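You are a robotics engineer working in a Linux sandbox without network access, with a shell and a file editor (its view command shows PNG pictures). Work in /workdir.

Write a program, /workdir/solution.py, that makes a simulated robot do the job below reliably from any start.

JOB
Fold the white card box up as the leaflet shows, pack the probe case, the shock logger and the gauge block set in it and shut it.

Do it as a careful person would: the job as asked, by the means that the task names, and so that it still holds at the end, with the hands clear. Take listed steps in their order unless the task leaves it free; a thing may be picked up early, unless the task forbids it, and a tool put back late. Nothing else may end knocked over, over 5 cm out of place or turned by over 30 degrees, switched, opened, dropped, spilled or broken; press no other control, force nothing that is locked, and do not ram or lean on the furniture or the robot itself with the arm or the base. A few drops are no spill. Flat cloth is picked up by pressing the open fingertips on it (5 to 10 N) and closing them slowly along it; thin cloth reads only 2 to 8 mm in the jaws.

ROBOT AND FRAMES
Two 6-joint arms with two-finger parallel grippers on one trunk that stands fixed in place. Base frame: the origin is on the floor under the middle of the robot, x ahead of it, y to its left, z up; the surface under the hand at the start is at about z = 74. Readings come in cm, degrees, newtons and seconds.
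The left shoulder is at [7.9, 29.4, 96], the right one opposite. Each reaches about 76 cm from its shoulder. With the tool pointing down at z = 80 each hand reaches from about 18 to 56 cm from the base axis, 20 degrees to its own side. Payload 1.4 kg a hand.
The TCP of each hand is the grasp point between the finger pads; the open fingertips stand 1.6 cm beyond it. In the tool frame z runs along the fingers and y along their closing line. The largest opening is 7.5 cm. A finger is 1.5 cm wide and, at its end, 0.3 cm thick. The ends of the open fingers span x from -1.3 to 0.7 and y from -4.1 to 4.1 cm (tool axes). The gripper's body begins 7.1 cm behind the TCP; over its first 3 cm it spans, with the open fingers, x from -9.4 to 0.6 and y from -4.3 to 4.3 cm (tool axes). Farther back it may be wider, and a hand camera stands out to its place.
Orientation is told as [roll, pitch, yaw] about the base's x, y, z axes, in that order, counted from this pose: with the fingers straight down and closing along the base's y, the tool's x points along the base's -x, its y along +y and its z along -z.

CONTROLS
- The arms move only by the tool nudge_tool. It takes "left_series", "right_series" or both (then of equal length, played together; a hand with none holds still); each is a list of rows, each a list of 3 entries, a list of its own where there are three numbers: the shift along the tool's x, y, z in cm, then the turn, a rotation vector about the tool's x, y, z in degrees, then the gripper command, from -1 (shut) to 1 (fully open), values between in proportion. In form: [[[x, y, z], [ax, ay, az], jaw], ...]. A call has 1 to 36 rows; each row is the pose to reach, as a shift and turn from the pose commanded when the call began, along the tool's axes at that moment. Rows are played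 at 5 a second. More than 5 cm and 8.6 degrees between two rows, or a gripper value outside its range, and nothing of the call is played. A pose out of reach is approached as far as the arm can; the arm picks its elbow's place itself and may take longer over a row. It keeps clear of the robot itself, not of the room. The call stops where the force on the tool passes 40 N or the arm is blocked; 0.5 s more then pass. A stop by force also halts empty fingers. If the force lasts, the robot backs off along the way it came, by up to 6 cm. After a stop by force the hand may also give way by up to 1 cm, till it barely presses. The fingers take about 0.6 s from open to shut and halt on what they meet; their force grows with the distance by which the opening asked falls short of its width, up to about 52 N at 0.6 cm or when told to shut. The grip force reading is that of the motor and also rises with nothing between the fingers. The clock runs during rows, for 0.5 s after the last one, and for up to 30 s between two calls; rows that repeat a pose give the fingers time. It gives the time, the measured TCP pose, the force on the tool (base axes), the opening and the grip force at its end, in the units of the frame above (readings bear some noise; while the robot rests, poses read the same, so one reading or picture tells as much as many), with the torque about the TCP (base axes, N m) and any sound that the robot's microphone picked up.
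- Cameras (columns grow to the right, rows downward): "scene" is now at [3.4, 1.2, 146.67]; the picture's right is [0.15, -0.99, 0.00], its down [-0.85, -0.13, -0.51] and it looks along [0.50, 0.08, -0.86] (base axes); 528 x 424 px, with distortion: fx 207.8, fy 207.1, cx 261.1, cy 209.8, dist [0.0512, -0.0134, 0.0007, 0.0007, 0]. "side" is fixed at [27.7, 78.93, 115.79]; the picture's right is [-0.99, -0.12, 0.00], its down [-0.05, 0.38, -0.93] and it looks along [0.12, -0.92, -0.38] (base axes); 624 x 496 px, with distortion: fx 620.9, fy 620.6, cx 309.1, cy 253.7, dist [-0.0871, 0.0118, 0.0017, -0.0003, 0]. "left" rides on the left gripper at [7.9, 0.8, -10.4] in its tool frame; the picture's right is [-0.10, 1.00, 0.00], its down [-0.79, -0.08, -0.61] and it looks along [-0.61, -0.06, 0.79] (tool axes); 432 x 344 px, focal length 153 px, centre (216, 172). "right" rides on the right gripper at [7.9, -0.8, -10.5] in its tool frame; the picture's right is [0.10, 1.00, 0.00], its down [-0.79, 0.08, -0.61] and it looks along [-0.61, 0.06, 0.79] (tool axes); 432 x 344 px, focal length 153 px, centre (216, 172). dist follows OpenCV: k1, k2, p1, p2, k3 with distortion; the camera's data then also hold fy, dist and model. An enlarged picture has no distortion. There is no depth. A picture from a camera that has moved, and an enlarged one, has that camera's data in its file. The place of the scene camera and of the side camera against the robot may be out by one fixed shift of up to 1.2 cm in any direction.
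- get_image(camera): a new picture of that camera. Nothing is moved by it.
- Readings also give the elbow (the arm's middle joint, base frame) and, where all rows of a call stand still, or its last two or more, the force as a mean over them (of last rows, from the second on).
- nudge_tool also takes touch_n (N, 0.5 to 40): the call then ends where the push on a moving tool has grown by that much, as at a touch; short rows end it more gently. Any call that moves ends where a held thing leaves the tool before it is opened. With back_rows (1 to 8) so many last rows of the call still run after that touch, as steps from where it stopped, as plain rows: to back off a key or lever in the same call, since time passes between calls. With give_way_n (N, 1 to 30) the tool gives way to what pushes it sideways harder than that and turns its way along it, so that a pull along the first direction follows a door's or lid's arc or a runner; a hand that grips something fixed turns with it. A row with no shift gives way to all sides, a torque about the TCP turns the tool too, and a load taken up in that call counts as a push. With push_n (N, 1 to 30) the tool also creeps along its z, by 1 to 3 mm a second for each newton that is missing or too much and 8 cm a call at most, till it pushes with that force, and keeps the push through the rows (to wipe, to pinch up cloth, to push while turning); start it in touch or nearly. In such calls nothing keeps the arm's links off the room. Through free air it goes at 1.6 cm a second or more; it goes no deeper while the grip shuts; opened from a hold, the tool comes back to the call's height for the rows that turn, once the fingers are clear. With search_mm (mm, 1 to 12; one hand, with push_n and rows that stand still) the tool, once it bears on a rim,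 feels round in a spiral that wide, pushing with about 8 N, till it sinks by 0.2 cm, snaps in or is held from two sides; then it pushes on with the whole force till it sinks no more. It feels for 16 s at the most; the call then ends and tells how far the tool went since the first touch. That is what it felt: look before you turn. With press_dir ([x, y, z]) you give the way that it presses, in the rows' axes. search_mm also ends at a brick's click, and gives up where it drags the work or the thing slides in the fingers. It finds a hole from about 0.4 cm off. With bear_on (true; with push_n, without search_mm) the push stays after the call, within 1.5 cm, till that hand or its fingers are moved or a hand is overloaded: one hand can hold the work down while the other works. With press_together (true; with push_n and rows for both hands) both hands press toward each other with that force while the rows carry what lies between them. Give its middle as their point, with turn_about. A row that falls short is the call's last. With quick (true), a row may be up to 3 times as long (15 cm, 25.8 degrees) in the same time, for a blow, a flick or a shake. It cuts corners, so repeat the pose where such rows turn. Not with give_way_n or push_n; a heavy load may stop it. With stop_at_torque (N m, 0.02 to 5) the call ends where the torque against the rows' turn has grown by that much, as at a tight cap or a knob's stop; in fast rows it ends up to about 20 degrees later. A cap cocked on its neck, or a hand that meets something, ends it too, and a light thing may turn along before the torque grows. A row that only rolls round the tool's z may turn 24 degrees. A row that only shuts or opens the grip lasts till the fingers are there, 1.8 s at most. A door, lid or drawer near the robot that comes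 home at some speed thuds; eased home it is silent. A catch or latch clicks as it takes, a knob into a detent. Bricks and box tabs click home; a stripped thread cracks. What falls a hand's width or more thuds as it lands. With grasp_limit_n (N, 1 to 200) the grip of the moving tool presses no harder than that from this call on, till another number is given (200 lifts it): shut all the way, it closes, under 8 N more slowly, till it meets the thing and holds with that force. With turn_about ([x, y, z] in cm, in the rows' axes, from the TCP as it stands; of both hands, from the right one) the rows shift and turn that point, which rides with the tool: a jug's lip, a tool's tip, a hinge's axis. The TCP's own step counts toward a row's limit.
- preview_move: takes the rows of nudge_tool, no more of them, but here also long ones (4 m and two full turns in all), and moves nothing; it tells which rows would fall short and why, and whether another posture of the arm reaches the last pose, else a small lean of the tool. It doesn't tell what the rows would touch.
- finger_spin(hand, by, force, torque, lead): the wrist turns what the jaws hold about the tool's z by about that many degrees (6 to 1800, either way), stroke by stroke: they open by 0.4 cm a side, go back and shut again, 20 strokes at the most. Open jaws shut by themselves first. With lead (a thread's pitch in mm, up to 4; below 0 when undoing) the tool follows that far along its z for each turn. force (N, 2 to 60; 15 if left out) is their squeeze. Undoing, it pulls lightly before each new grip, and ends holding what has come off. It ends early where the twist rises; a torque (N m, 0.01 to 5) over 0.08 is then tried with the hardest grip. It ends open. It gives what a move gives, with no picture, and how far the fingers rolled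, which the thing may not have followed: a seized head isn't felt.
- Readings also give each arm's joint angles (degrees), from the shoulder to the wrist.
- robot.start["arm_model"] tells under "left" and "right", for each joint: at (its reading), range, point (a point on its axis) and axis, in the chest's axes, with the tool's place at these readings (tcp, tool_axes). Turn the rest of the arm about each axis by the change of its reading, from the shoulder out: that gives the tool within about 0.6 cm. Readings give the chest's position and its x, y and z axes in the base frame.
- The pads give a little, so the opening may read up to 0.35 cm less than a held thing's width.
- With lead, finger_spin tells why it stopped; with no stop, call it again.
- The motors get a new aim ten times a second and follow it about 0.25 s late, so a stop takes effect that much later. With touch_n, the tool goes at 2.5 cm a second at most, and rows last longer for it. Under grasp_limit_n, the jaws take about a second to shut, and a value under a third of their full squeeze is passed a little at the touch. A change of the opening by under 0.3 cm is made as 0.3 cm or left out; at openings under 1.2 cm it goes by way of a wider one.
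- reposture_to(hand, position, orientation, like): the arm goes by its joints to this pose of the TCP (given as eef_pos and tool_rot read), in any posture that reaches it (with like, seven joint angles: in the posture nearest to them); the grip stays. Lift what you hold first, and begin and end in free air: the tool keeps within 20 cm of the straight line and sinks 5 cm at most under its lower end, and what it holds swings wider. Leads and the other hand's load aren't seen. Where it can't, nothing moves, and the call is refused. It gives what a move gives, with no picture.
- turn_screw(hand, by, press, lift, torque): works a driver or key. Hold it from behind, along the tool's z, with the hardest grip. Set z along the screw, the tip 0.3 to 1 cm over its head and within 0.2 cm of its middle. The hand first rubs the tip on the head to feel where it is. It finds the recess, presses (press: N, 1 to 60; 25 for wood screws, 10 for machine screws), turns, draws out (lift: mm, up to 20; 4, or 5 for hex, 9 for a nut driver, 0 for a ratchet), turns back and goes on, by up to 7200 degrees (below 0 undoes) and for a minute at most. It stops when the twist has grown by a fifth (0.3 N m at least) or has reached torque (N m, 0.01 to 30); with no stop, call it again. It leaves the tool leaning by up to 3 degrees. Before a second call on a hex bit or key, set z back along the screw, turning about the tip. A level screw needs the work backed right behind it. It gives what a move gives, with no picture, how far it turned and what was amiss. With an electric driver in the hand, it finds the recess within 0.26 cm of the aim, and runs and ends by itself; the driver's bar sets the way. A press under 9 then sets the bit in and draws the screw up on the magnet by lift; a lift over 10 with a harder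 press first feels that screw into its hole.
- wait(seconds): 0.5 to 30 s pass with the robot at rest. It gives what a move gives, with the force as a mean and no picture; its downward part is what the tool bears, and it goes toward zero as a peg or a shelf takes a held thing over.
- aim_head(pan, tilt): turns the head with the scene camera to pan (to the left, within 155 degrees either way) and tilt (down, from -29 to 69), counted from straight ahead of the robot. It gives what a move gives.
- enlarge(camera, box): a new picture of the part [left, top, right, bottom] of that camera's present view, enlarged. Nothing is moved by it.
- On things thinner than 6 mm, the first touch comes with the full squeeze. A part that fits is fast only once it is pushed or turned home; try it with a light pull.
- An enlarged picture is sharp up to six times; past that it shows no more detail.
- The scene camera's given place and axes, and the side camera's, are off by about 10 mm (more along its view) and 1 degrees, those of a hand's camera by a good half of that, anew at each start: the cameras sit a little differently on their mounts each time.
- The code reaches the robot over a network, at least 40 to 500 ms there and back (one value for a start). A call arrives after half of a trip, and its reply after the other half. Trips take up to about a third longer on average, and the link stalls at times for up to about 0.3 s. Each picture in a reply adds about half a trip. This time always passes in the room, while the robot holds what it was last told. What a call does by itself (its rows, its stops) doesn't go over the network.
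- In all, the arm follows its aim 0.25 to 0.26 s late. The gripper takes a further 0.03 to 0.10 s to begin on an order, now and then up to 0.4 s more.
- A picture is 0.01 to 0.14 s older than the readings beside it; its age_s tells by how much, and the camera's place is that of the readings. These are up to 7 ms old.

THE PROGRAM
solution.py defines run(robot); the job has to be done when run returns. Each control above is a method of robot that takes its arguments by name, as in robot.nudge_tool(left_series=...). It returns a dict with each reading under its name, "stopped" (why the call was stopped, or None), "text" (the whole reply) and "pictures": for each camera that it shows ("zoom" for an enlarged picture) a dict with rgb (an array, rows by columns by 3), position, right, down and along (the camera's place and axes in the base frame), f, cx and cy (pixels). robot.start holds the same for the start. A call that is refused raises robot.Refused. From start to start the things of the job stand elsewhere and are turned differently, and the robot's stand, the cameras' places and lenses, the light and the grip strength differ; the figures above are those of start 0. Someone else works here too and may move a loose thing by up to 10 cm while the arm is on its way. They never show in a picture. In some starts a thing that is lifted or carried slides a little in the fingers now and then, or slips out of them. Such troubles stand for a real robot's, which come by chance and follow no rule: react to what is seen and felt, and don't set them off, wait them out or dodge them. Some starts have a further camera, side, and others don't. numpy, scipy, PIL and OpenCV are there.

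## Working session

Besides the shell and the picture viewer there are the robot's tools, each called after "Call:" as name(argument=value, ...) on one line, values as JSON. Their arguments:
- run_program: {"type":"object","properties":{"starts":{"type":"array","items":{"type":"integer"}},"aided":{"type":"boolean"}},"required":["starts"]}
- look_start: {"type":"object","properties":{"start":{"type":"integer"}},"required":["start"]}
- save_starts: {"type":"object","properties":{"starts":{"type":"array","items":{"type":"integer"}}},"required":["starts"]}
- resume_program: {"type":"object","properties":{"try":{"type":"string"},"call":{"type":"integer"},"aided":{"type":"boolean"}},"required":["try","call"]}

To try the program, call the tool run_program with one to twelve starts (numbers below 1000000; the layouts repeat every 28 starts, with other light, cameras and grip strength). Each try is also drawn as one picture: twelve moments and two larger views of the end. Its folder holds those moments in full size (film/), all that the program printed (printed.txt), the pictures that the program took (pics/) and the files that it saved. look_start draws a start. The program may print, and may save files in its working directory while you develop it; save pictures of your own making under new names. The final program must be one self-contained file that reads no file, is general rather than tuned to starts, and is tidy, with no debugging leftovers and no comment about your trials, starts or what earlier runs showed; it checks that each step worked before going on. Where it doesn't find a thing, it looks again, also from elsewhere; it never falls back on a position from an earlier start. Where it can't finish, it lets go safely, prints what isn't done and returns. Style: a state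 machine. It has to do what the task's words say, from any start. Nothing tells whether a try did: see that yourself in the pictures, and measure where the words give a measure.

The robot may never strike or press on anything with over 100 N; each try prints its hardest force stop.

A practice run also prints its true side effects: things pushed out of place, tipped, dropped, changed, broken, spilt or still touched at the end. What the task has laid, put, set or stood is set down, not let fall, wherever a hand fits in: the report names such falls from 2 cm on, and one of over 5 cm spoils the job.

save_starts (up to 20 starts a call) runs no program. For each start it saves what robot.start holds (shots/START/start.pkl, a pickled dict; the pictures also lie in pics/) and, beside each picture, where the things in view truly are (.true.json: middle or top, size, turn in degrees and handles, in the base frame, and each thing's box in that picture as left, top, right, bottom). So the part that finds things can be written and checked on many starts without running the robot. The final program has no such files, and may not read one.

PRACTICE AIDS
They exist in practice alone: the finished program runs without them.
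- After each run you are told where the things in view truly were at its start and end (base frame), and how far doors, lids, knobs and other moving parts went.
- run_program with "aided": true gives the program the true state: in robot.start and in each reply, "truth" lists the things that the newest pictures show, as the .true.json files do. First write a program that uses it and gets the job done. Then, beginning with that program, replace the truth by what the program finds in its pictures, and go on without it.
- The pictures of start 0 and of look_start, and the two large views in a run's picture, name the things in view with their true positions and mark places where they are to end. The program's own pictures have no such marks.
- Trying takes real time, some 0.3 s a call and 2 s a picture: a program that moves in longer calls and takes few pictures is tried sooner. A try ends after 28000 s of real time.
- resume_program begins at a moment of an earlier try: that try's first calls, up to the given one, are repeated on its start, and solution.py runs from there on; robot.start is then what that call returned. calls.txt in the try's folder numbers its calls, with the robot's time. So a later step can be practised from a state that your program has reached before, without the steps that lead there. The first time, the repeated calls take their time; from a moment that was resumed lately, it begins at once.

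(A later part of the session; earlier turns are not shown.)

```bash
cd /workdir; cat src/e_fold.py src/g_place.py
```

```text
# ---------------------------------------------------------------- flaps that lie flat

class Straddle:
    """The right hand across a crease: one fingertip pins the card, the other works on the flap."""

    # Place along the crease, width of the flap, side of the camera, pitch, room inside the crease.
    FLAPS = {"side": (-2.5, 4.9, (-1, 0, 0), 0, 5.2), "wing": (-22, 4.07, (-1, 0, 0), 0, 5.2),
             "top": (1.5, 5.23, (0, 1, 0), 10, 3.8), "flap": (3, 4.05, (0, 1, 0), 0, 5.2)}
    PRESS = 18.0

    def __init__(self, rig, name):
        self.rig, self.name, self.arm = rig, name, rig.arms["right"]
        along, self.width, across, self.pitch, self.room = self.FLAPS[name.rstrip("+-")]
        self.out, self.across = vec(*PANELS[name][2], 0), vec(*across)
        self.origin = crease(name)[0] * (1, 1, 0) + along * np.abs(self.across)
        self.outer = np.sign(np.cross(-UP, self.across) @ self.out)

    def pose(self, inset, height, roll, opening):
        tip = self.origin - inset * self.out + (height + 0.2 * sind(max(roll, 0)) + 0.55 * sind(self.pitch)) * UP
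        down = sind(roll) * self.out - cosd(roll) * UP
        return aim(tip, cosd(self.pitch) * down - sind(self.pitch) * self.across, self.across,
                   vec(0, -self.outer * opening / 2, 1.6))

    def extremes(self):
        return [("right", self.pose(OPEN - self.width - 0.7, CARD, -2.3, OPEN), OPEN),
                ("right", self.pose(3.0, CARD, 34, 5.0), 5.0)]

    def pinned(self, inset, roll, opening, jaw, share=0.0):
        """A stop that presses the inner tip down; `share` of the load goes to the outer one."""
        point = vec(0, self.outer * opening * (share - 0.5), 1.6)
        return self.pose(inset, CARD, roll, opening), jaw, -self.PRESS * UP, point

    def inset(self):
        tip = vec(0, -self.outer * self.arm.opening / 2, 1.6)
        return (self.origin - apply(self.rig.local("right"), tip)) @ self.out

    def angle(self):
        """How steeply the flap stands, from its crease to its edge."""
        poses = panel_poses(self.rig.estimate.angles())
        last = "inner" if self.name == "top" else self.name
        edge = apply(inverse(poses[PANELS[self.name][0]]) @ poses[last],
                     self.origin + self.width * self.out + CARD / 2 * UP) - self.origin
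        return max(np.degrees(np.arctan2(edge[2] - CARD / 2, edge @ self.out)), 0.0)

    def hover(self, least=0):
        """Look at the flap from above; if it was worked on, it may stand at any angle from `least` on."""
        self.rig.travel("right", self.pose(min(6.0, self.room), 7.5, 0, OPEN), OPEN, 7.5)
        self.rig.look("right", self.rig.doubts(self.name) and {self.name: np.arange(least, 115, 3.0)})

    def stroke(self, least):
        """Straddle the flap, squeeze it down to the opening `least` and roll about the inner tip, once."""
        rig, angle = self.rig, self.angle()
        flat = angle < 4
        reach = self.width * cosd(angle)
        inset = min(4.4, self.room, OPEN - reach - (0.7 if flat else 1.1))
        start = -2.3 if angle < 20 else 0.0
        end, squeeze = (25.0, 18.0) if flat else (38.0, 11.0)
        above = self.pose(inset, 0.8 + self.width * sind(angle), start, OPEN)
        rig.move("right", [(raised(above, 2), OPEN), (above, OPEN)], 2.0)
        rig.trim("right")
        rig.look("right")
        rig.doubt(self.name)
        down = self.pinned(inset, start, OPEN, OPEN, 0.25 * flat)
        rig.move("right", [(self.pose(inset, CARD, start, OPEN), OPEN), down], 0.8)
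        inset = self.inset()
        span = inset + reach
        first = least and least + 0.7
        stops = [(down[0], first, *down[2:]), self.pinned(inset, start, first or span, first, 0.25 * flat)]
        for roll in np.linspace(start, end, int((end - start) / 7.5) + 2)[1:]:
            jaw = np.interp(roll, (start, end), (first, least))
            stops.append(self.pinned(inset, roll, jaw or span - 1.5 * (roll / 38) ** 2, jaw))
        whole = rig.move("right", stops + stops[-1:], 3.0, grasp_limit_n=squeeze)
        if whole and not least and angle > 18 and self.arm.opening > 1:
            inset = self.inset()
            rig.move("right", [self.pinned(inset, end, opening, 0) for opening in (3.5, 2.5) + (1.5,) * 5],
                     3.0, grasp_limit_n=30)
        inset, opening = self.inset(), self.arm.opening
        rig.move("right", [(self.pose(inset, 0.6, end, opening), opening)] * 2
                 + [(self.pose(inset, 0.9, end, OPEN), OPEN)] * 3
                 + [(self.pose(inset + 1.5, 5.0, end * 0.7, OPEN), OPEN)], 3.0)
        rig.disturb(0.7, 2.0)

    def fold(self, goal, least=0.0):
        """Stroke after stroke, until the flap stays at an angle."""
        self.hover()
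        for _ in range(10):
            if self.angle() >= goal:
                return
            first = self.angle()
            self.stroke(least)
            self.hover(max(0, first - 9))
        raise Trouble("the %s does not rise" % self.name)

    def overbend(self, crush, dwell):
        """Push a steep flap over and hold it hard there, so that it springs back to upright only."""
        rig, radius, first = self.rig, self.width - 1.0, self.angle()

        def pushing(angle, force=0.0, slant=0.0, off=0.0):
            roll = np.interp(angle, (80, 125), (0, 6))
            reach, height = (radius * vec(cosd(angle), sind(angle)) + (off + CARD / 2) * vec(sind(angle), -cosd(angle))
                             - OPEN * vec(cosd(roll), sind(roll)))
            return (self.pose(-reach, height + CARD / 2 - 0.2 * sind(roll), roll, OPEN), OPEN,
                    -force * (cosd(slant) * UP + sind(slant) * self.out), vec(0, self.outer * OPEN / 2, 1.6))

        start = pushing(first, off=1.2)[0]
        rig.travel("right", raised(start, 2), OPEN, 7.5)
        rig.look("right")
        rig.doubt(self.name)
        for ear in riders(self.name)[1:]:
            rig.estimate.expect(ear, -20, 9)
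        rig.move("right", [(start, OPEN)] + [pushing(angle, 3 * (angle - first) / (135 - first), 180 - angle)
                                             for angle in np.linspace(first, 135, 6)], 0.7)
        for stop in crush:
            rig.move("right", [pushing(*stop)] * 2, 0.6)
        DBG("crushed")
        rig.wait(dwell)
        rig.move("right", [pushing(angle) for angle in (135, 120, 100, 80)] + [(raised(pushing(70)[0], 4), OPEN)], 1.0)
        rig.disturb(0.3, 1.0)
        self.hover(57)


# ---------------------------------------------------------------- holding the work

def on_card(x, azimuth, lean):
    return leaning(vec(x, 0, CARD), azimuth, lean, azimuth)


def hold(rig, hand, pose, force):
    """Press both fingertips on the card."""
    rig.travel(hand, raised(pose, 7), 6.0)
    rig.look(hand)
    rig.travel(hand, raised(pose, 1.5), 6.0, 0)
    rig.look(hand)
    rig.move(hand, [(pose, 6.0), (pose, 6.0, -force * UP)], 0.8)
    if apply(rig.local(hand), TIP)[2] > 1.6:
        raise Trouble("the %s hand did not get down on the card" % hand)


def across_front(spot, lean, pitch, point=TIP, along=2.5):
    """Tool pose that closes across the front wall, with `point` at a spot (x, z) of its section."""
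    turn = rot((0, 1, 0), lean) @ rot((-1, 0, 0), pitch)
    return aim(vec(spot[0], along, spot[1]), turn @ -UP, turn @ vec(0, 1, 0), point)


def on_front(height):
    return across_front((7.8, height), 0, 25, along=0)


def grip_front(rig):
    """Take the finished front wall between the left fingers."""
    rig.travel("left", on_front(7), 4.5)
    rig.look("left")
    rig.move("left", [(on_front(2), 4.5)] * 2 + [(on_front(2), 0)] * 3 + [(on_front(2), 0, -6 * UP)], 1.5)
    rig.disturb(0.4, 2)
    if not 0.5 < rig.arms["left"].opening < 1.4:
        raise Trouble("the front wall is not in the grip")


# ---------------------------------------------------------------- ears

# For each ear: its angle, the camera's azimuth and the tool's lean (slopes in x and y).
EAR_ATTITUDES = {
    "front ear+": ((0, -2, 0.58, 0.22), (35, -35, 0.6, 0.0), (85, 5, 0.95, 0.05), (115, 20, 0.8, 0.0),
                   (155, 25, 0.45, -0.15)),
    "front ear-": ((0, 8, 0.85, 0.0), (40, 45, 0.8, 0.35), (90, 0, 0.95, 0.1), (115, -20, 0.85, 0.2),
                   (155, -25, 0.55, 0.35)),
    "back ear+": ((0, 15, -0.05, 0.25), (45, 45, -0.2, 0.2), (90, 88, -0.3, 0.0), (120, 80, -0.3, -0.12),
                  (155, 70, -0.25, -0.15)),
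    "back ear-": ((-25, 175, -0.25, 0.0), (0, 170, -0.3, -0.15), (45, 135, -0.4, 0.05), (90, 90, -0.3, 0.2),
                  (120, 60, -0.2, 0.25), (155, 30, -0.1, 0.28)),
}


def blade_contact(turn, direction, dip):
    """The point of the shut fingers, from their tip, that leads in a direction, up to a height above it."""
    t = np.linspace(0, 4, 17)
    edges = [np.c_[x, s * y, -t] for x, y in ((0.6 + 0 * t, 0.27 + 0.155 * t), (-0.55 - 0.93 * t, 0.3 + 0 * t))
             for s in (1, -1)]
    points = np.vstack(edges) @ turn.T
    points = points[points[:, 2] <= dip]
    lead = points @ direction
    weights = np.exp((lead - lead.max()) / 0.15)
    middle = weights @ points / weights.sum()
    return middle + direction * (lead.max() - middle @ direction)


def at_ear(rig, name, angle, clearance=0.0):
    """Pose of the shut fingers low against the outer face of an ear that stands at an angle."""
    end, side = np.sign(PANELS[name][1][0]), 1 if name.endswith("+") else -1
    ear = panel_poses({**rig.estimate.angles(), name: angle})[name]
    rows = np.array(EAR_ATTITUDES[name], float)
    camera, *lean = (np.interp(angle, rows[:, 0], column) for column in rows.T[1:])
    attitude = aim(np.zeros(3), -vec(*lean, 1), heading(camera))
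    spot = apply(ear, vec(end * (EAR_X + 4.5), side * (FLOOR_Y + 1.15), -clearance))
    return rigid(None, spot - blade_contact(attitude[:3, :3], ear[:3, 2], 1.2) * (1, 1, 0)) @ attitude


def fold_ear(rig, hand, name, final):
    """Sweep an ear of a standing side inward, and let it set well past square."""
    def pose(angle, clearance=0.0):
        return at_ear(rig, name, angle, clearance)

    unknown = {name: range(-39, 112, 3)}
    if name.startswith("front"):
        unknown[PANELS[name][0]] = range(70, 95, 6)
    rig.travel(hand, raised(pose(rig.angle(name), 1.2), 6), 0, 8)
    rig.look(hand, rig.doubts(name) and unknown)
    rig.doubt(name)
    first = rig.angle(name)
    sweep = [(pose(angle), 0) for angle in np.arange(final, first, -12)[::-1]]
    rig.move(hand, [(raised(pose(first, 1.2), 4), 0), (pose(first, 1.2), 0)] + sweep + [(pose(final, -0.4), 0)], 1.2)
    DBG(name)
    rig.wait(12)
    rig.move(hand, [(pose(angle), 0) for angle in (125, 105, 90, 78)] + [(raised(pose(75), 7), 0)], 1.5)
    rig.disturb(0.3, 1)
    rig.look(hand, unknown)


# ---------------------------------------------------------------- the front wall

FRONT = ("front", "top", "inner")
# Shapes in which these may come to rest after the lift, and after the roll.
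LIFTED = ((48, 40, 4), (20, 26, 3), (2, 24, 3))
ROLLED = ((50, 57, 34), (50, 53, 65), (84, 62, 75), (90, 72, 105))
# Angles of the front wall, its top and the inner wall, and the push on that.
LIFT = ((25, 8, 45, 2), (45, 10, 48, 2), (65, 12, 50, 2), (85, 14, 52, 2.5), (94, 20, 58, 3.5), (94, 28, 64, 4))
# The same angles, the push's lever, the tool's lean, the play behind the front wall, the push and the backing force.
ROLL = ((75, 35, 12, 3.0, 45, 1, 0, 0), (90, 42, 14, 3.0, 45, 1, 2, 0), (91, 58, 26, 3.2, 43, 0.6, 3, 0),
        (91, 68, 32, 3.5, 39, 0.2, 4, 1), (90, 75, 40, 3.7, 33, 0, 4, 2), (90, 80, 50, 3.7, 27, 0, 4, 4),
        (90, 83, 62, 3.7, 20, 0, 4, 5), (90, 85, 75, 3.7, 11, 0, 4, 6))


def on_inner(rig, front, top, inner, radius, off=0.0):
    """Place (x, z) on the inner wall's outer face, and the way that a push there goes."""
    pose = panel_poses({**rig.estimate.angles(), "front": front, "top": top, "inner": inner})["inner"]
    return apply(pose, vec(INNER_X + radius, 0, -off))[[0, 2]], pose[:3, 2]


def watch_front(rig, shapes):
    """Find out in which of these shapes (angles of front wall, top and inner wall) the front has come to rest."""
    rig.travel("left", across_front((12.5, 11.5), 10, 20), OPEN, 0)
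    rig.tell("left", FRONT, shapes)


def lift_front(rig):
    """Push the front wall up by its raised inner wall, and bend that level."""
    def stop(spot, push=np.zeros(3)):
        return across_front(spot, 45, 20), 0, push

    rig.travel("left", stop((20.5, 8))[0], 0)
    rig.look("left")
    rig.doubt(*FRONT)
    rig.move("left", [stop((20, 3.5))])
    rig.trim("left")
    rig.move("left", [stop((19, 1.3)), stop((16.8, 1.3), vec(-1, 0, 0.7)), stop((15.4, 2.6), vec(-1.5, 0, 1))], 0.8)
    for *angles, force in LIFT:
        spot, way = on_inner(rig, *angles, 3.2, 0.25)
        rig.move("left", [stop(spot, force * way)], 0.8)
    DBG("lifted")
    rig.wait(2)
    rig.move("left", [stop((6.5, 8)), stop((10, 9.5))], 1.5)
    rig.disturb(0.2, 0.7)
    watch_front(rig, LIFTED)


def roll_front(rig):
    """Roll the inner wall over the ears with one fingertip, backed by the other, and squeeze the two flat."""
    def rolling(front, top, inner, lever, lean, off, press, backing):
        spot, way = on_inner(rig, front, top, inner, lever)
        outward = vec(sind(front), -cosd(front))
        depth = (vec(FLOOR_X, CARD / 2) - spot) @ outward + CARD / 2 + off
        opening = max(depth / (vec(cosd(lean), -sind(lean)) @ outward), 0.8)
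        tip = vec(0, -opening / 2, 1.6)
        return across_front(spot, lean, 20, tip), opening, press * way - vec(backing, 0, 0), tip

    def low(lean, opening, down):
        return across_front((7.8 - 0.15 * opening, 1.6), lean, 20), opening, vec(-3, 0, -down)

    spot = on_inner(rig, *map(rig.angle, FRONT), 2.6)[0]
    start = across_front(spot, 45, 20, vec(0, -2, 1.6))
    rig.travel("left", rigid(None, (3, 0, 2)) @ start, 4.0, 0)
    rig.doubt(*FRONT)
    rig.move("left", [(rigid(None, (2, 0, 0)) @ start, 4.0), (start, 4.0)], 0.8)
    for step in ROLL:
        rig.move("left", [rolling(*step)] * 2, 0.6)
        DBG("roll %d" % (step[1] + step[2]))
    for down in (2, 7, 7):
        rig.move("left", [low(3, 2.7, down)] * 4 + [low(0, 1.3, 0)] * 4 + [low(0, 0, 0)] * 5, 0.8)
        DBG("squeezed")
        if rig.arms["left"].opening > 1.25:
            rig.move("left", [low(lean, 0, 0) for lean in (-5, 10, -5, 10, 0) for _ in range(3)], 0.8)
            DBG("rocked hard")
        if rig.arms["left"].opening < 1.25:
            return True
    return False


def seat_tabs(rig):
    """From the squeeze: keep the inner wall against the ears with one pad, and draw it down until its tabs click."""
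    held, shut = rig.local("left"), rig.arms["left"].opening
    loose = rigid(None, (0.5, 0, 0)) @ held
    for outward in (5, 8, 3):
        rig.move("left", [(held, 0, vec(outward, 0, 0))] * 3 + [(loose, shut + 1, vec(outward, 0, 0))] * 4, 0.8)
        DBG("loose")
        rig.move("left", [(loose, shut + 1, vec(outward, 0, -down)) for down in (4, 8, 12) for _ in range(3)], 0.8)
        DBG("drawn")
        if rig.clicks >= 2:
            return True
        rig.move("left", [(loose, shut + 1)] * 2 + [(held, 0)] * 5, 0.8)
    return False


def regrip_front(rig):
    """Squeeze a doubled wall that has stayed down without its tabs being home. True if it lies flat."""
    low = across_front((7.8, 1.8), 0, 20)
    rig.travel("left", raised(low, 5.5), 4, 8)
    rig.look("left")
    rig.doubt(*FRONT)
    rig.move("left", [(low, 4)] * 2 + [(low, 0)] * 5, 1.5)
    return rig.arms["left"].opening < 1.25


def press_top(rig):
    """Press the top of the doubled wall down with both fingertips, to bring its tabs home."""
    top = leaning(vec(7.6, 0, 5.4), 0, 5, 0)
    rig.travel("left", raised(top, 2), 3.0, 8)
    rig.look("left")
    rig.move("left", [(top, 3.0, -force * UP) for force in (0, 4, 8, 12, 16, 20) for _ in range(3)], 0.6)
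    DBG("pressed")
    rig.let_go("left")


# ---------------------------------------------------------------- where the blank has to lie

HOLD_SIDES = on_card(16, 20, 25)
HOLD_FRONT = on_card(-5.5, 180, 37)
HOLD_LID = on_card(2, 0, 33)
BEST_PLACE = planar(40, -11.5, TABLE, 90)


def hand_points(pose, opening):
    return apply(pose, np.vstack(hand_hulls(opening) + WRIST_HULLS))


def stand_clearance(points):
    """How far points (base frame) are from the room that the robot keeps round its own stand."""
    return np.maximum(points[..., 0] - 20, points[..., 2] - 92)


def tall_clearance(plan, points):
    """How far points (base frame) are from things other than the tray, which lean away as seen from the head."""
    return plan.clearance("tall", points) + 0.45 * (points[..., 2] - TABLE)


def demands(rig, step):
    """The far-flung (hand, pose, opening) of a step, and how much the left and the right arm's posture matter."""
    if step in ("side+", "side-"):
        return Straddle(rig, step).extremes() + [("left", HOLD_SIDES, 6)], (0.3, 0.5)
    if step in EAR_ATTITUDES:
        hand = "left" if step.startswith("front") else "right"
        poses = [(hand, at_ear(rig, step, angle, 1), 0) for angle in (-20, 40, 90, 150)]
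        if hand == "left":
            return poses + [("right", HOLD_FRONT, 6)], (0.7, 0.2)
        return poses + [("left", on_front(2), 1)], (0.4, 0.5)
    if step == "top":
        return Straddle(rig, step).extremes(), (0.2, 0.4)
    if step == "front":
        spots = (((19, 1.3), 45), ((4.5, 5), 45), ((7.8, 1.2), -8))
        return [("left", across_front(spot, lean, 20), 4) for spot, lean in spots] + [("right", HOLD_FRONT, 6)], (1.2, 0.2)
    if step in ("wing+", "wing-", "flap"):
        return Straddle(rig, step).extremes() + [("left", HOLD_LID, 6)], (0.4, 0.6)
    poses = [("right", behind(vec(*spot), lean), 0) for *spot, lean in ((-33, 0, 2.5, 55), (-6, 0, 18, 55), (2, 0, 6, 35))]
    poses += [("left", leaning(vec(0, y, 7), 0, 30, 0), 5) for y in (-5, 5)]
    return poses + [("left", HOLD_LID, 6), ("left", shoehorn(25, 1)[0], 2)], (0.7, 0.5)


def card_points(angles):
    names, points, _ = edge_samples(1.5)
    poses = panel_poses(angles)
    return np.array([apply(poses[name], point) for name, point in zip(names, points)])


def crowding(rig, places, card, hands, margin):
    """For each place (x, y, yaw): by how much the card and the hands would come too near to anything."""
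    def placed(points):
        c, s = cosd(places[:, 2:]), sind(places[:, 2:])
        x, y, z = points.T
        return np.stack(np.broadcast_arrays(places[:, :1] + c * x - s * y, places[:, 1:2] + s * x + c * y, z + TABLE), -1)

    plan, both = rig.plan, np.vstack([card, hands])
    floor = np.c_[rectangle(-FLOOR_X, FLOOR_X, -FLOOR_Y, FLOOR_Y), np.zeros(4)]
    rooms = [plan.clearance("tray", placed(both[both[:, 2] < 1.6])) - 0.3,
             tall_clearance(plan, placed(both)) - 0.5,
             plan.clearance("edge", placed(floor)) - 0.5,
             placed(card)[..., 0] - 12]
    if len(hands):
        rooms.append(stand_clearance(placed(hands)))
    return sum(np.maximum(margin - room.min(axis=1), 0) for room in rooms)


def standing_sides(rig):
    return [name for name in ("side+", "side-") if rig.angle(name) > 68 and not rig.doubts(name)]


def choose_place(rig, step):
    """A better place (x, y, yaw) for the blank during a step, or None if it lies well enough; and its cost."""
    poses, weights = demands(rig, step)
    card = card_points(rig.estimate.angles())
    hands = np.vstack([hand_points(pose, opening) for _, pose, opening in poses])
    here = rig.estimate.mean[Estimate.BOX]
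    yaws, care, toll = (np.arange(66, 109., 3), 1.0, 0.0) if standing_sides(rig) else (here[2:], 0.5, 0.3)

    def costs(places, margin):
        total = 5 * crowding(rig, places, card, hands, margin) + toll * np.linalg.norm(places[:, :2] - here[:2], axis=1)
        for hand, weight in zip(HANDS, weights):
            base = rig.arms[hand].chain.points[0]
            x, y = (base[:2] - places[:, :2]).T
            c, s = cosd(places[:, 2]), sind(places[:, 2])
            best = apply(inverse(BEST_PLACE), base)
            total += care * weight * np.hypot(c * x + s * y - best[0], c * y - s * x - best[1])
        return total

    def reachable(x, y, yaw):
        return all(rig.reaches(hand, [planar(x, y, TABLE, yaw) @ pose], 2) for hand, pose, _ in poses)

    grid = np.stack(np.meshgrid(np.arange(30, 48.), np.arange(-26, -5.), yaws), -1).reshape(-1, 3)
    goal = next((place for place in grid[np.argsort(costs(grid, 0.8))[:150]] if reachable(*place)), None)
    now, then = costs(np.array([here, here if goal is None else goal]), 0.0)
    now += 0 if reachable(*here) else 100
    DBG("place %s: %s %.1f -> %s %.1f" % (step, here.round(1), now, goal, then), False)
    return (None, now) if goal is None or now < then + 3 else (goal, then + 3)


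def detour(rig, start, goal):
    """Places along a way from one place to another that keeps clear of the tray and the leaflet."""
    card, shares = card_points(rig.estimate.angles()), np.linspace(0, 1, 9)[1:, None]
    ways = [start + shares * (goal - start) + np.sin(np.pi * shares) * vec(x, y, 0)
            for x in range(-6, 7, 2) for y in range(-6, 7, 2)]
    return min(ways, key=lambda way: crowding(rig, way, card, np.zeros((0, 3)), 0.5).sum()
               + 0.15 * np.linalg.norm(way[3, :2] - (start + goal)[:2] / 2))


def handle(rig, places, sides):
    """A pose that the right hand can keep through some places, and the side that it is on; else on the flat card."""
    options = [(leaning(vec(*PANELS[side][1], 2.2), 180, lean, 180), side) for side in sides for lean in (0, 15, 30)]
    options = options or [(on_card(x, rig.bearing("right", vec(x, 0, 0))[0] + turn, lean), None)
                          for x in (-1, -21) for turn in (0, 40, -40, 80, -80) for lean in (15, 33)]

    def lack(option):
        taken = [place @ raised(option[0], lift) for place in places for lift in (6, 0)]
        points = np.vstack([hand_points(each, 4.5) for each in taken])
        room = min(stand_clearance(points).min(), tall_clearance(rig.plan, points).min())
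        return max(-room, 0) + 100 * (not rig.reaches("right", taken, 1))

    return min(options, key=lack)


def slide(rig, goal, sides):
    """Slide the blank to a place (x, y, yaw): held by one of these sides, or else under the fingertips."""
    start = rig.estimate.mean[Estimate.BOX]
    way = [planar(x, y, TABLE, yaw) for x, y, yaw in (start, *detour(rig, start, goal))]
    pose, side = handle(rig, way[::4], sides)
    opening, press, lift = (0, 0, 0.3) if side else (4.5, 10, 0)
    rig.travel("right", raised(pose, 6), 4.5)
    rig.look("right")
    if gap(rig.box(), way[0])[0] > 3:
        return
    rig.move("right", [(raised(pose, 1), 4.5), (pose, 4.5)] + [(pose, opening, -press * UP)] * 4, 1.2)
    held, back = rig.local("right"), inverse(rig.box())
    poses = [back @ place @ raised(pose, lift) for place in way]
    rig.move("right", [(b, opening, press * (0.6 * unit((b - a)[:3, 3] + 1e-3) - UP)) for a, b in zip(poses, poses[1:])], 1.0)
    moved = rig.tool("right") @ inverse(held)
    rig.let_go("right", 4.5, 6)
    rig.estimate.mean[Estimate.BOX] = moved[0, 3], moved[1, 3], azimuth_of(moved[:3, 0])
    rig.disturb(0.5 + 0.05 * np.linalg.norm((goal - start)[:2]), 2 + 0.1 * abs(goal[2] - start[2]))
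    rig.look("right", side and rig.angle(side) < 84 and {side: range(70, 99, 2)})
```

```bash
cd /workdir; cat src/f_lid.py src/h_job.py
```

```text
# ---------------------------------------------------------------- the lid

LID = ("back", "lid", "flap")
# Shapes in which these may come to rest after the back wall was raised, and after the lid was shut.
RAISED = ((43, 6), (25, 4), (8, 3))
SHUT = ((88, 93, 88), (88, 75, 95), (52, 52, 70), (44, 20, 70), (12, 3, 70))


def on_lid(rig, back, lid, radius, off=0.3):
    """A spot on the middle line of the lid's outer face, and the way that a push there goes."""
    pose = panel_poses({**rig.estimate.angles(), "back": back, "lid": lid})["lid"]
    return apply(pose, vec(LID_X - radius, 0, -off)), pose[:3, 2]


def at_flap(rig, back, lid, clear=0.0):
    flap = panel_poses({**rig.estimate.angles(), "back": back, "lid": lid})["flap"]
    return aim(apply(flap, vec(FLAP_X - 1.8 - clear, 3.0, CARD / 2)), flap[:3, 0], vec(0, 1, 0))


def lift_lid(rig):
    """Take the standing flap and lift the lid by it, far enough to get a finger under it afterwards."""
    rig.travel("right", at_flap(rig, 0, 0, 5), 4)
    rig.look("right")
    rig.doubt("back")
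    rig.move("right", [(at_flap(rig, 0, 0), 4)] * 2 + [(at_flap(rig, 0, 0), 0)] * 3, 1.5, grasp_limit_n=20)
    rig.move("right", [(at_flap(rig, *angles), 0, UP) for angles in ((8, 5), (18, 6), (28, 6), (38, 6))], 1.5)
    DBG("lid lifted")
    rig.wait(2)
    rig.move("right", [(at_flap(rig, 28, 4), 0), (at_flap(rig, 18, 0), 0)], 1.5)
    rig.move("right", [(at_flap(rig, 18, 0), 4)] * 3 + [(at_flap(rig, 18, 0, 6), 4)], 2.0, grasp_limit_n=200)
    rig.disturb(0.2, 0.7)
    rig.look("right", {"back": range(0, 46, 3)})


def behind(spot, lean):
    return leaning(spot + vec(0, 3, 0), 147, lean, 57)


def get_behind_lid(rig):
    """Bring the shut right fingers down beyond the lid's end, to where they can get under it."""
    spot = on_lid(rig, rig.angle("back"), rig.angle("lid"), 13)[0]
    low = vec(spot[0], 0, max(1.5, spot[2] - 3))
    rig.travel("right", behind(vec(low[0] - 5, 0, spot[2] + 9), 20), 0, spot[2] + 9)
    rig.move("right", [(behind(low + vec(-7, 0, 4.5), 55), 0)])
    rig.trim("right")
    rig.move("right", [(behind(low + vec(-5, 0, 1), 55), 0), (behind(low, 55), 0)], 1.5)


def raise_back(rig):
    """Push the lid up from behind until the back wall stands against its ears."""
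    get_behind_lid(rig)
    rig.doubt("back", "lid")
    path = [(back, 6) for back in np.linspace(rig.angle("back") + 10, 92, 6)] + [(92, 18)]
    rig.move("right", [(behind(spot, 55), 0, way) for spot, way in (on_lid(rig, *angles, 13) for angles in path)], 1.5)
    DBG("back up")
    rig.wait(8)
    rig.move("right", [(behind(on_lid(rig, back, 0, 13)[0], 55), 0) for back in (80, 65, 50, 38, 28)]
             + [(behind(vec(-33, 0, 11), 45), 0)], 2.0)


def shoehorn(lean, depth):
    """Stop at which the fingers straddle the front wall, the inner one lying on its top as a ramp."""
    opening = (1.1 + sind(lean)) / cosd(lean) + 0.3
    tip = vec(7.2, 5.25) - depth * vec(sind(lean), cosd(lean))
    return across_front(tip, lean, 20, vec(0, -opening / 2, 1.6), 0.5), opening


def watch_lid(rig, shapes):
    """Find out in which of these shapes the lid has come to rest."""
    rig.travel("left", across_front((10, 11), 30, 20, along=0.5), OPEN)
    rig.tell("left", LID, shapes)


def against_lid(rig, back, lid, force):
    """Stop at which the right fingers push on the lid's outer face."""
    spot, way = on_lid(rig, back, lid, 11)
    return behind(spot - vec(0, 1.5, 0), np.interp(lid, (0, 90), (55, 35))), 0, force * way


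def push_lid(rig, path, step=0.7):
    rig.doubt(*LID)
    rig.move("right", [against_lid(rig, *point) for point in path], step)


def lead_flap_in(rig):
    """Push the lid over with the right hand while a left finger leads its flap inside the front wall."""
    get_behind_lid(rig)
    rig.travel("left", raised(shoehorn(45, 1.0)[0], 3), 4.0)
    rig.look("left")
    rig.move("left", [(shoehorn(45, 1.0)[0], 4.0)] + [shoehorn(45, 1.0)] * 2, 1.0)
    push_lid(rig, ((55, 0, 1), (70, 4, 1), (90, 10, 1), (90, 30, 1), (90, 45, 1), (90, 55, 1), (90, 63, 1)), 1.5)
    DBG("ajar")
    rig.move("left", [shoehorn(lean, 1.0) for lean in (35, 25)], 1.0)
    push_lid(rig, ((90, 68, 2), (90, 73, 3), (90, 78, 3), (90, 81, 3)))
    DBG("flap in")
    rig.move("left", [(shoehorn(lean, depth)[0], 3.0) for lean, depth in ((25, 1), (35, 0.3), (40, -1), (45, -6))], 0.7)


def press_lid(rig, force):
    """Press the lid home, and go back the way that it would open."""
    push_lid(rig, ((90, 86, 3), (90, 90, 3), (90, 90, force)))
    DBG("lid down")
    rig.wait(2)
    push_lid(rig, ((90, 75, 0), (90, 50, 0), (80, 20, 0)), 2.0)
    rig.disturb(0.5, 2)


# ---------------------------------------------------------------- the goods

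GRASP_HEIGHT = 0.75  # of the fingertips over the bottom of the goods
BERTHS = {"probe case": (-0.6, -5.6), "shock logger": (0.0, -0.5), "gauge block set": (0.0, 5.2)}


def over_goods(place, lean, tilt):
    """Pose that grasps goods at a place (x, y, azimuth), leaning along them and tilted across them."""
    turn = rot(heading(place[2]), tilt) @ rot(heading(place[2] + 90), lean)
    return aim(vec(place[0], place[1], TABLE + 0.4 + GRASP_HEIGHT), turn @ -UP, turn @ heading(place[2]))


def top_of(name, place):
    """Points all over the top of one of the goods."""
    length, width, height = GOODS[name]
    points = list(itertools.product(np.linspace(-0.5, 0.5, 11) * length, np.linspace(-0.5, 0.5, 7) * width, [height]))
    return apply(planar(place[0], place[1], TABLE + CARD, place[2]), points)


def choose_grasp(rig, name, place, obstacles):
    """The left arm's most upright grasp that is clear of everything: pose (box frame), opening and lean."""
    options = []
    for opening in GOODS[name][1] + vec(2.6, 1.4):
        hulls = [ConvexHull(hull).equations for hull in hand_hulls(opening) + WRIST_HULLS]
        for flip, lean, tilt in itertools.product((0, 180), (30, 38, 22), range(-35, 36, 5)):
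            pose = over_goods(place + (0, 0, flip), lean, tilt)
            points = np.vstack([hand_points(raised(pose, lift), opening) for lift in (0, 6)])
            local = apply(inverse(pose), obstacles)
            rooms = (stand_clearance(points).min(), tall_clearance(rig.plan, points).min() - 0.5,
                     min((local @ hull[:, :3].T + hull[:, 3]).max(axis=1).min() for hull in hulls) - 0.3)
            cost = (abs(tilt) + 0.3 * abs(lean - 30) + 4 * (sind(place[2] + flip) < -0.3) - 5 * opening
                    - 40 * np.minimum(rooms, 0).sum())
            options.append((cost, pose, opening, lean))
    ranked = sorted(options, key=lambda option: option[0])
    reached = (option[1:] for option in ranked if rig.reaches("left", [option[1], raised(option[1], 7)], 2))
    for pose, opening, lean in itertools.islice(reached, 20):
        if rig.allows({"left": rig.journey("left", pose, opening, 8)}):
            return inverse(rig.box()) @ pose, opening, lean
    raise Trouble("the %s lies out of reach" % name)


def spot_goods(rig, name):
    """Where the left hand's camera sees one of the goods, or None."""
    view = rig.picture("left")
    for piece, corners in zip(PIECES, slab_corners(rig.estimate.angles())):
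        if piece.panel in FRONT:
            view.hide(view.camera, apply(rig.box(), corners))
    return sight_goods(view, view.camera, name)


def pick(rig, name, place, obstacles):
    """Take one of the goods, which lay at about this place. Gives the lean of the hand along it."""
    for height in (7, 3, 3, 3):
        pose, opening, lean = choose_grasp(rig, name, place, obstacles)
        rig.travel("left", raised(pose, height), opening, 8)
        seen = spot_goods(rig, name)
        if seen is None:
            raise Trouble("the %s is not where it was" % name)
        moved, place = np.linalg.norm(seen[:2] - place[:2]), seen
        if height < 7 and moved < 1:
            break
    pose, opening, lean = choose_grasp(rig, name, place, obstacles)
    rig.travel("left", raised(pose, 2.5), opening, 8)
    rig.move("left", [(pose, opening)] * 2 + [(pose, 0)] * 3, 1.5, grasp_limit_n=40)
    if rig.arms["left"].opening < 1.4:
        raise Trouble("the %s is not in the grip" % name)
    return lean


def put(rig, name, lean):
    """Carry what the left hand holds low to the box, over its front wall, and set it down in its berth."""
    arm, held = rig.arms["left"], rig.arms["left"].opening
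    pose = leaning(vec(*BERTHS[name], CARD + GRASP_HEIGHT), 0, lean, 0)
    gate = FLOOR_X + GOODS[name][0] / 2 + 2.5
    legs = [(rigid(None, (gate, 0, 3)) @ pose, 4.2)] if rig.local("left")[0, 3] > gate + 4 else []
    for goal, height in legs + [(raised(pose, 5.5), 7.2)]:
        rows = rig.journey("left", rig.box() @ goal, 0, height)
        if not rig.play({"left": rows}, carrying=True) or arm.opening < held - 0.7:
            raise Trouble("the %s slipped from the grip" % name)
    rig.trim("left")
    rig.glance("left")
    rig.move("left", [(raised(pose, 5), 0), (pose, 0), (pose, 0, -2 * UP)], 1.0, carrying=True)
    DBG("put")
    kept = arm.opening > held - 0.7
    rig.let_go("left", held + 0.7)
    rig.disturb(0.4, 1.5)
    if not kept:
        raise Trouble("the %s slipped from the grip" % name)


def in_berth(rig, name, place, play):
    offset = apply(inverse(rig.box()), vec(*place[:2], 0))[:2] - BERTHS[name]
    return np.all(np.abs(offset) < play * vec(1.8, 1.1)) and abs(sind(place[2] - azimuth_of(rig.box()[:, 0]))) < 0.25 * play


# ---------------------------------------------------------------- the job

FAULTS = (Trouble, ValueError, cv2.error)
# Angle, force and slant of the pushes that overbend a flap, and the seconds for which it is held there.
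CRUSH = {"side": (((137, 8, 35), (140, 13, 30), (143, 17, 27), (148, 21, 25)), 7),
         "wing": (((140, 7, 35), (147, 11, 28)), 6)}


class Job:
    """The state machine. Each state does one step, checks it and gives the next state."""

    TRIES = 4

    def __init__(self, robot):
        self.rig = Rig(robot)
        self.holds = {}
        self.packed = {}
        self.failures = 0

    def run(self):
        state = self.find_blank
        while state:
            DBG(state.__name__, False)
            try:
                state, self.failures = state(), 0
            except FAULTS as trouble:
                DBG("TROUBLE %s" % trouble)
                self.failures += 1
                if self.failures >= self.TRIES or not any(self.attempt(self.recover) for _ in range(3)):
                    print("Not done from this step on: %s (%s)." % (state.__name__.replace("_", " "), trouble))
                    break
        self.attempt(self.withdraw)

    # -- helpers

    def release(self, *hands):
        for hand in hands:
            if self.holds.pop(hand, None) is not None:
                self.rig.let_go(hand, max(4.5, self.rig.arms[hand].opening))

    def free(self, hand):
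        """Give one hand the whole box to itself."""
        self.release(*HANDS)
        self.rig.park(OTHER[hand])

    def hold(self, hand, pose, force):
        if self.holds.get(hand) != pose.tolist():
            self.free(hand)
            self.holds[hand] = pose.tolist()
            hold(self.rig, hand, pose, force)

    def place_for(self, step):
        for _ in range(3):
            goal = choose_place(self.rig, step)[0]
            if goal is None:
                return
            self.free("right")
            slide(self.rig, goal, standing_sides(self.rig))

    def survey(self):
        """Find the box, the tray and the leaflet from above, then the box again with a hand's camera."""
        rig, plan = self.rig, Plan(self.rig.overview())
        shapes = [{**rig.estimate.angles(), **dict(zip(LID, shape))} for shape in ((), *SHUT * rig.doubts("lid"))]
        score, place, angles = max(((*plan.find(angles, BEST_PLACE[:2, 3]), angles) for angles in shapes),
                                   key=lambda found: found[0])
        DBG("survey %s %.2f" % (place, score), False)
        if score < 0.4:
            raise Trouble("the box is not in view")
        plan.chart(planar(place[0], place[1], TABLE, place[2]), angles)
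        rig.plan, rig.estimate.mean[Estimate.BOX] = plan, place
        rig.disturb(1.8, 3)
        self.sight("left" if rig.doubts("back") or rig.angle("back") > 5 else "right")
        plan.offset = place[:2] - rig.estimate.mean[:2]

    def sight(self, hand):
        """Look down on the box with one hand, from further spots if need be, and check that hand's camera."""
        rig, calibrated = self.rig, False
        for x, height in ((0, 12), (-3, 16), (3, 10)):
            spot = vec(x + 10 * (hand == "left"), 0, height)
            azimuth, distance = rig.bearing(hand, spot)
            rig.travel(hand, leaning(spot, azimuth, np.clip(3 * (distance - 40), 0, 45), azimuth), OPEN, spot[2])
            calibrated = calibrated or rig.calibrate(hand)
            if calibrated and rig.glance(hand) > 0.6:
                return
        raise Trouble("the box is not where it was")

    def search(self, name):
        """Look for one of the goods with the left hand's camera, over the table and in the box."""
        rig = self.rig
        spots = [inverse(rig.box()) @ leaning(vec(x, y, TABLE + 16), 160, 15, 160) for x, y in ((38, 18), (50, 18), (28, 18))]
        for pose in spots + [leaning(vec(x, 0, 12), 0, 20, 0) for x in (14, 3)]:
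            rig.travel("left", pose, OPEN, 12)
            place = spot_goods(rig, name)
            if place is not None:
                return place
        raise Trouble("the %s is not in view" % name)

    @staticmethod
    def attempt(action):
        try:
            action()
        except FAULTS as trouble:
            print("Could not %s: %s." % (action.__name__, trouble))
            return False
        return True

    def withdraw(self):
        """Take both hands off the work and out of the way."""
        self.holds = {}
        for hand in HANDS:
            if apply(self.rig.local(hand), TIP)[2] < 8:
                self.rig.let_go(hand, min(OPEN, self.rig.arms[hand].opening + 2))
        self.rig.park(*HANDS)

    def recover(self):
        self.withdraw()
        self.survey()

    def raise_flap(self, name, least):
        """Fold a side or a wing up so that it stays at an angle."""
        flap = Straddle(self.rig, name)
        flap.fold(50)
        for _ in range(3):
            if flap.angle() >= least:
                return
            flap.overbend(*CRUSH[name[:-1]])
        if flap.angle() < least - 4:
            raise Trouble("the %s springs back" % name)

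    def grip(self):
        if self.holds.get("left") != "front wall":
            self.free("left")
            self.holds["left"] = "front wall"
            grip_front(self.rig)

    def turn_in(self, hand, ear):
        for final in (155, 160, 165):
            fold_ear(self.rig, hand, ear, final)
            if self.rig.angle(ear) >= 84:
                return
        if self.rig.angle(ear) < 80:
            raise Trouble("the %s springs back" % ear)

    # -- states

    def find_blank(self):
        self.survey()
        self.free("left")
        self.sight("left")
        return self.fold_sides

    def fold_sides(self):
        for name in sorted(("side+", "side-"), key=lambda side: choose_place(self.rig, side)[1] + 2 * (side == "side-")):
            if self.rig.angle(name) < 83 or self.rig.doubts(name):
                self.place_for(name)
                self.hold("left", HOLD_SIDES, 14)
                self.raise_flap(name, 83)
        self.release("left")
        return self.fold_front_ears

    def fold_front_ears(self):
        for ear in ("front ear+", "front ear-"):
            if self.rig.angle(ear) < 84:
                self.place_for(ear)
                self.hold("right", HOLD_FRONT, 14)
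                self.turn_in("left", ear)
        self.release("right")
        for side in ("side+", "side-"):
            if self.rig.angle(side) < 81:
                self.free("right")
                slide(self.rig, self.rig.estimate.mean[Estimate.BOX], [side])
            if self.rig.angle(side) < 78:
                raise Trouble("the %s leans outward" % side)
        return self.start_inner_wall

    def start_inner_wall(self):
        self.free("right")
        self.place_for("top")
        Straddle(self.rig, "top").fold(22, 5.2)
        return self.raise_front_wall

    def raise_front_wall(self):
        if self.rig.doubts("front"):
            watch_front(self.rig, LIFTED)
        if self.rig.angle("front") < 35:
            self.place_for("front")
            self.hold("right", HOLD_FRONT, 18)
            lift_front(self.rig)
        if self.rig.angle("front") < 35:
            raise Trouble("the front wall stays down")
        return self.roll_inner_wall

    def roll_inner_wall(self):
        rig = self.rig
        if rig.clicks < 2:
            if rig.doubts("front"):
                watch_front(rig, LIFTED[:1] + ROLLED)
            self.hold("right", HOLD_FRONT, 18)
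            locked = (regrip_front if rig.angle("inner") > 90 else roll_front)(rig) and seat_tabs(rig)
            rig.let_go("left", 4.0 if locked else OPEN)
            rig.disturb(0.3, 1)
        if rig.clicks < 2:
            watch_front(rig, ROLLED)
            if rig.angle("inner") <= 90:
                raise Trouble("the inner wall does not stay down")
            self.free("left")
            press_top(rig)
        if rig.clicks < 2:
            raise Trouble("the tabs do not click")
        for name, angle in (("front", 89.5), ("top", 85), ("inner", 94), ("side+", 89), ("side-", 89),
                            ("front ear+", 89.5), ("front ear-", 89.5)):
            rig.estimate.expect(name, angle, 0.5)
        self.release("right")
        return self.fold_back_ears

    def fold_back_ears(self):
        for ear in ("back ear+", "back ear-"):
            if self.rig.angle(ear) < 84:
                self.place_for(ear)
                self.grip()
                self.turn_in("right", ear)
        self.release("left")
        return self.fold_wings_and_flap

    def fold_wings_and_flap(self):
        for name in ("wing+", "wing-"):
            if self.rig.angle(name) < 85:
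                self.place_for(name)
                self.hold("left", HOLD_LID, 16)
                self.raise_flap(name, 85)
        self.place_for("flap")
        self.hold("left", HOLD_LID, 16)
        Straddle(self.rig, "flap").fold(50)
        return self.raise_back_wall

    def raise_back_wall(self):
        rig = self.rig
        if rig.doubts("back"):
            watch_lid(rig, RAISED[::-1] + ((0, 0),))
        if rig.angle("back") < 15:
            self.place_for("lid")
        self.hold("left", HOLD_LID, 16)
        for _ in range(3):
            if rig.angle("back") + rig.angle("lid") < 5:
                lift_lid(rig)
        if rig.angle("back") + rig.angle("lid") < 5:
            raise Trouble("the lid stays flat")
        raise_back(rig)
        self.free("left")
        watch_lid(rig, RAISED)
        if rig.angle("back") < 30:
            raise Trouble("the back wall stays down")
        return self.pack

    def pack(self):
        rig, name = self.rig, next(name for name in BERTHS if name not in self.packed)
        self.free("left")
        places = {**rig.plan.goods(), **self.packed}
        obstacles = [top_of(other, place) for other, place in places.items() if other != name]
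        obstacles = np.vstack(obstacles + [apply(rig.box(), card_points(rig.estimate.angles()))])
        put(rig, name, pick(rig, name, places[name] if name in places else self.search(name), obstacles))
        rig.look("left")
        place = spot_goods(rig, name)
        if place is None or not in_berth(rig, name, place, 1 + 0.5 * self.failures):
            raise Trouble("the %s is not in its place" % name)
        self.packed[name] = place
        return self.pack if len(self.packed) < len(BERTHS) else self.shut

    def shut(self):
        rig = self.rig
        if rig.doubts("lid"):
            watch_lid(rig, SHUT)
        if rig.angle("back") + rig.angle("lid") < 150:
            lead_flap_in(rig)
        else:
            rig.travel("right", against_lid(rig, 90, 60, 0)[0], 0, 14)
        press_lid(rig, 4 + 2 * self.failures)
        rig.park("right")
        rig.wait(5)
        watch_lid(rig, SHUT)
        DBG("end")
        if rig.angle("back") + rig.angle("lid") < 174:
            raise Trouble("the lid stands open")
        return None


def run(robot):
    Job(robot).run()
```

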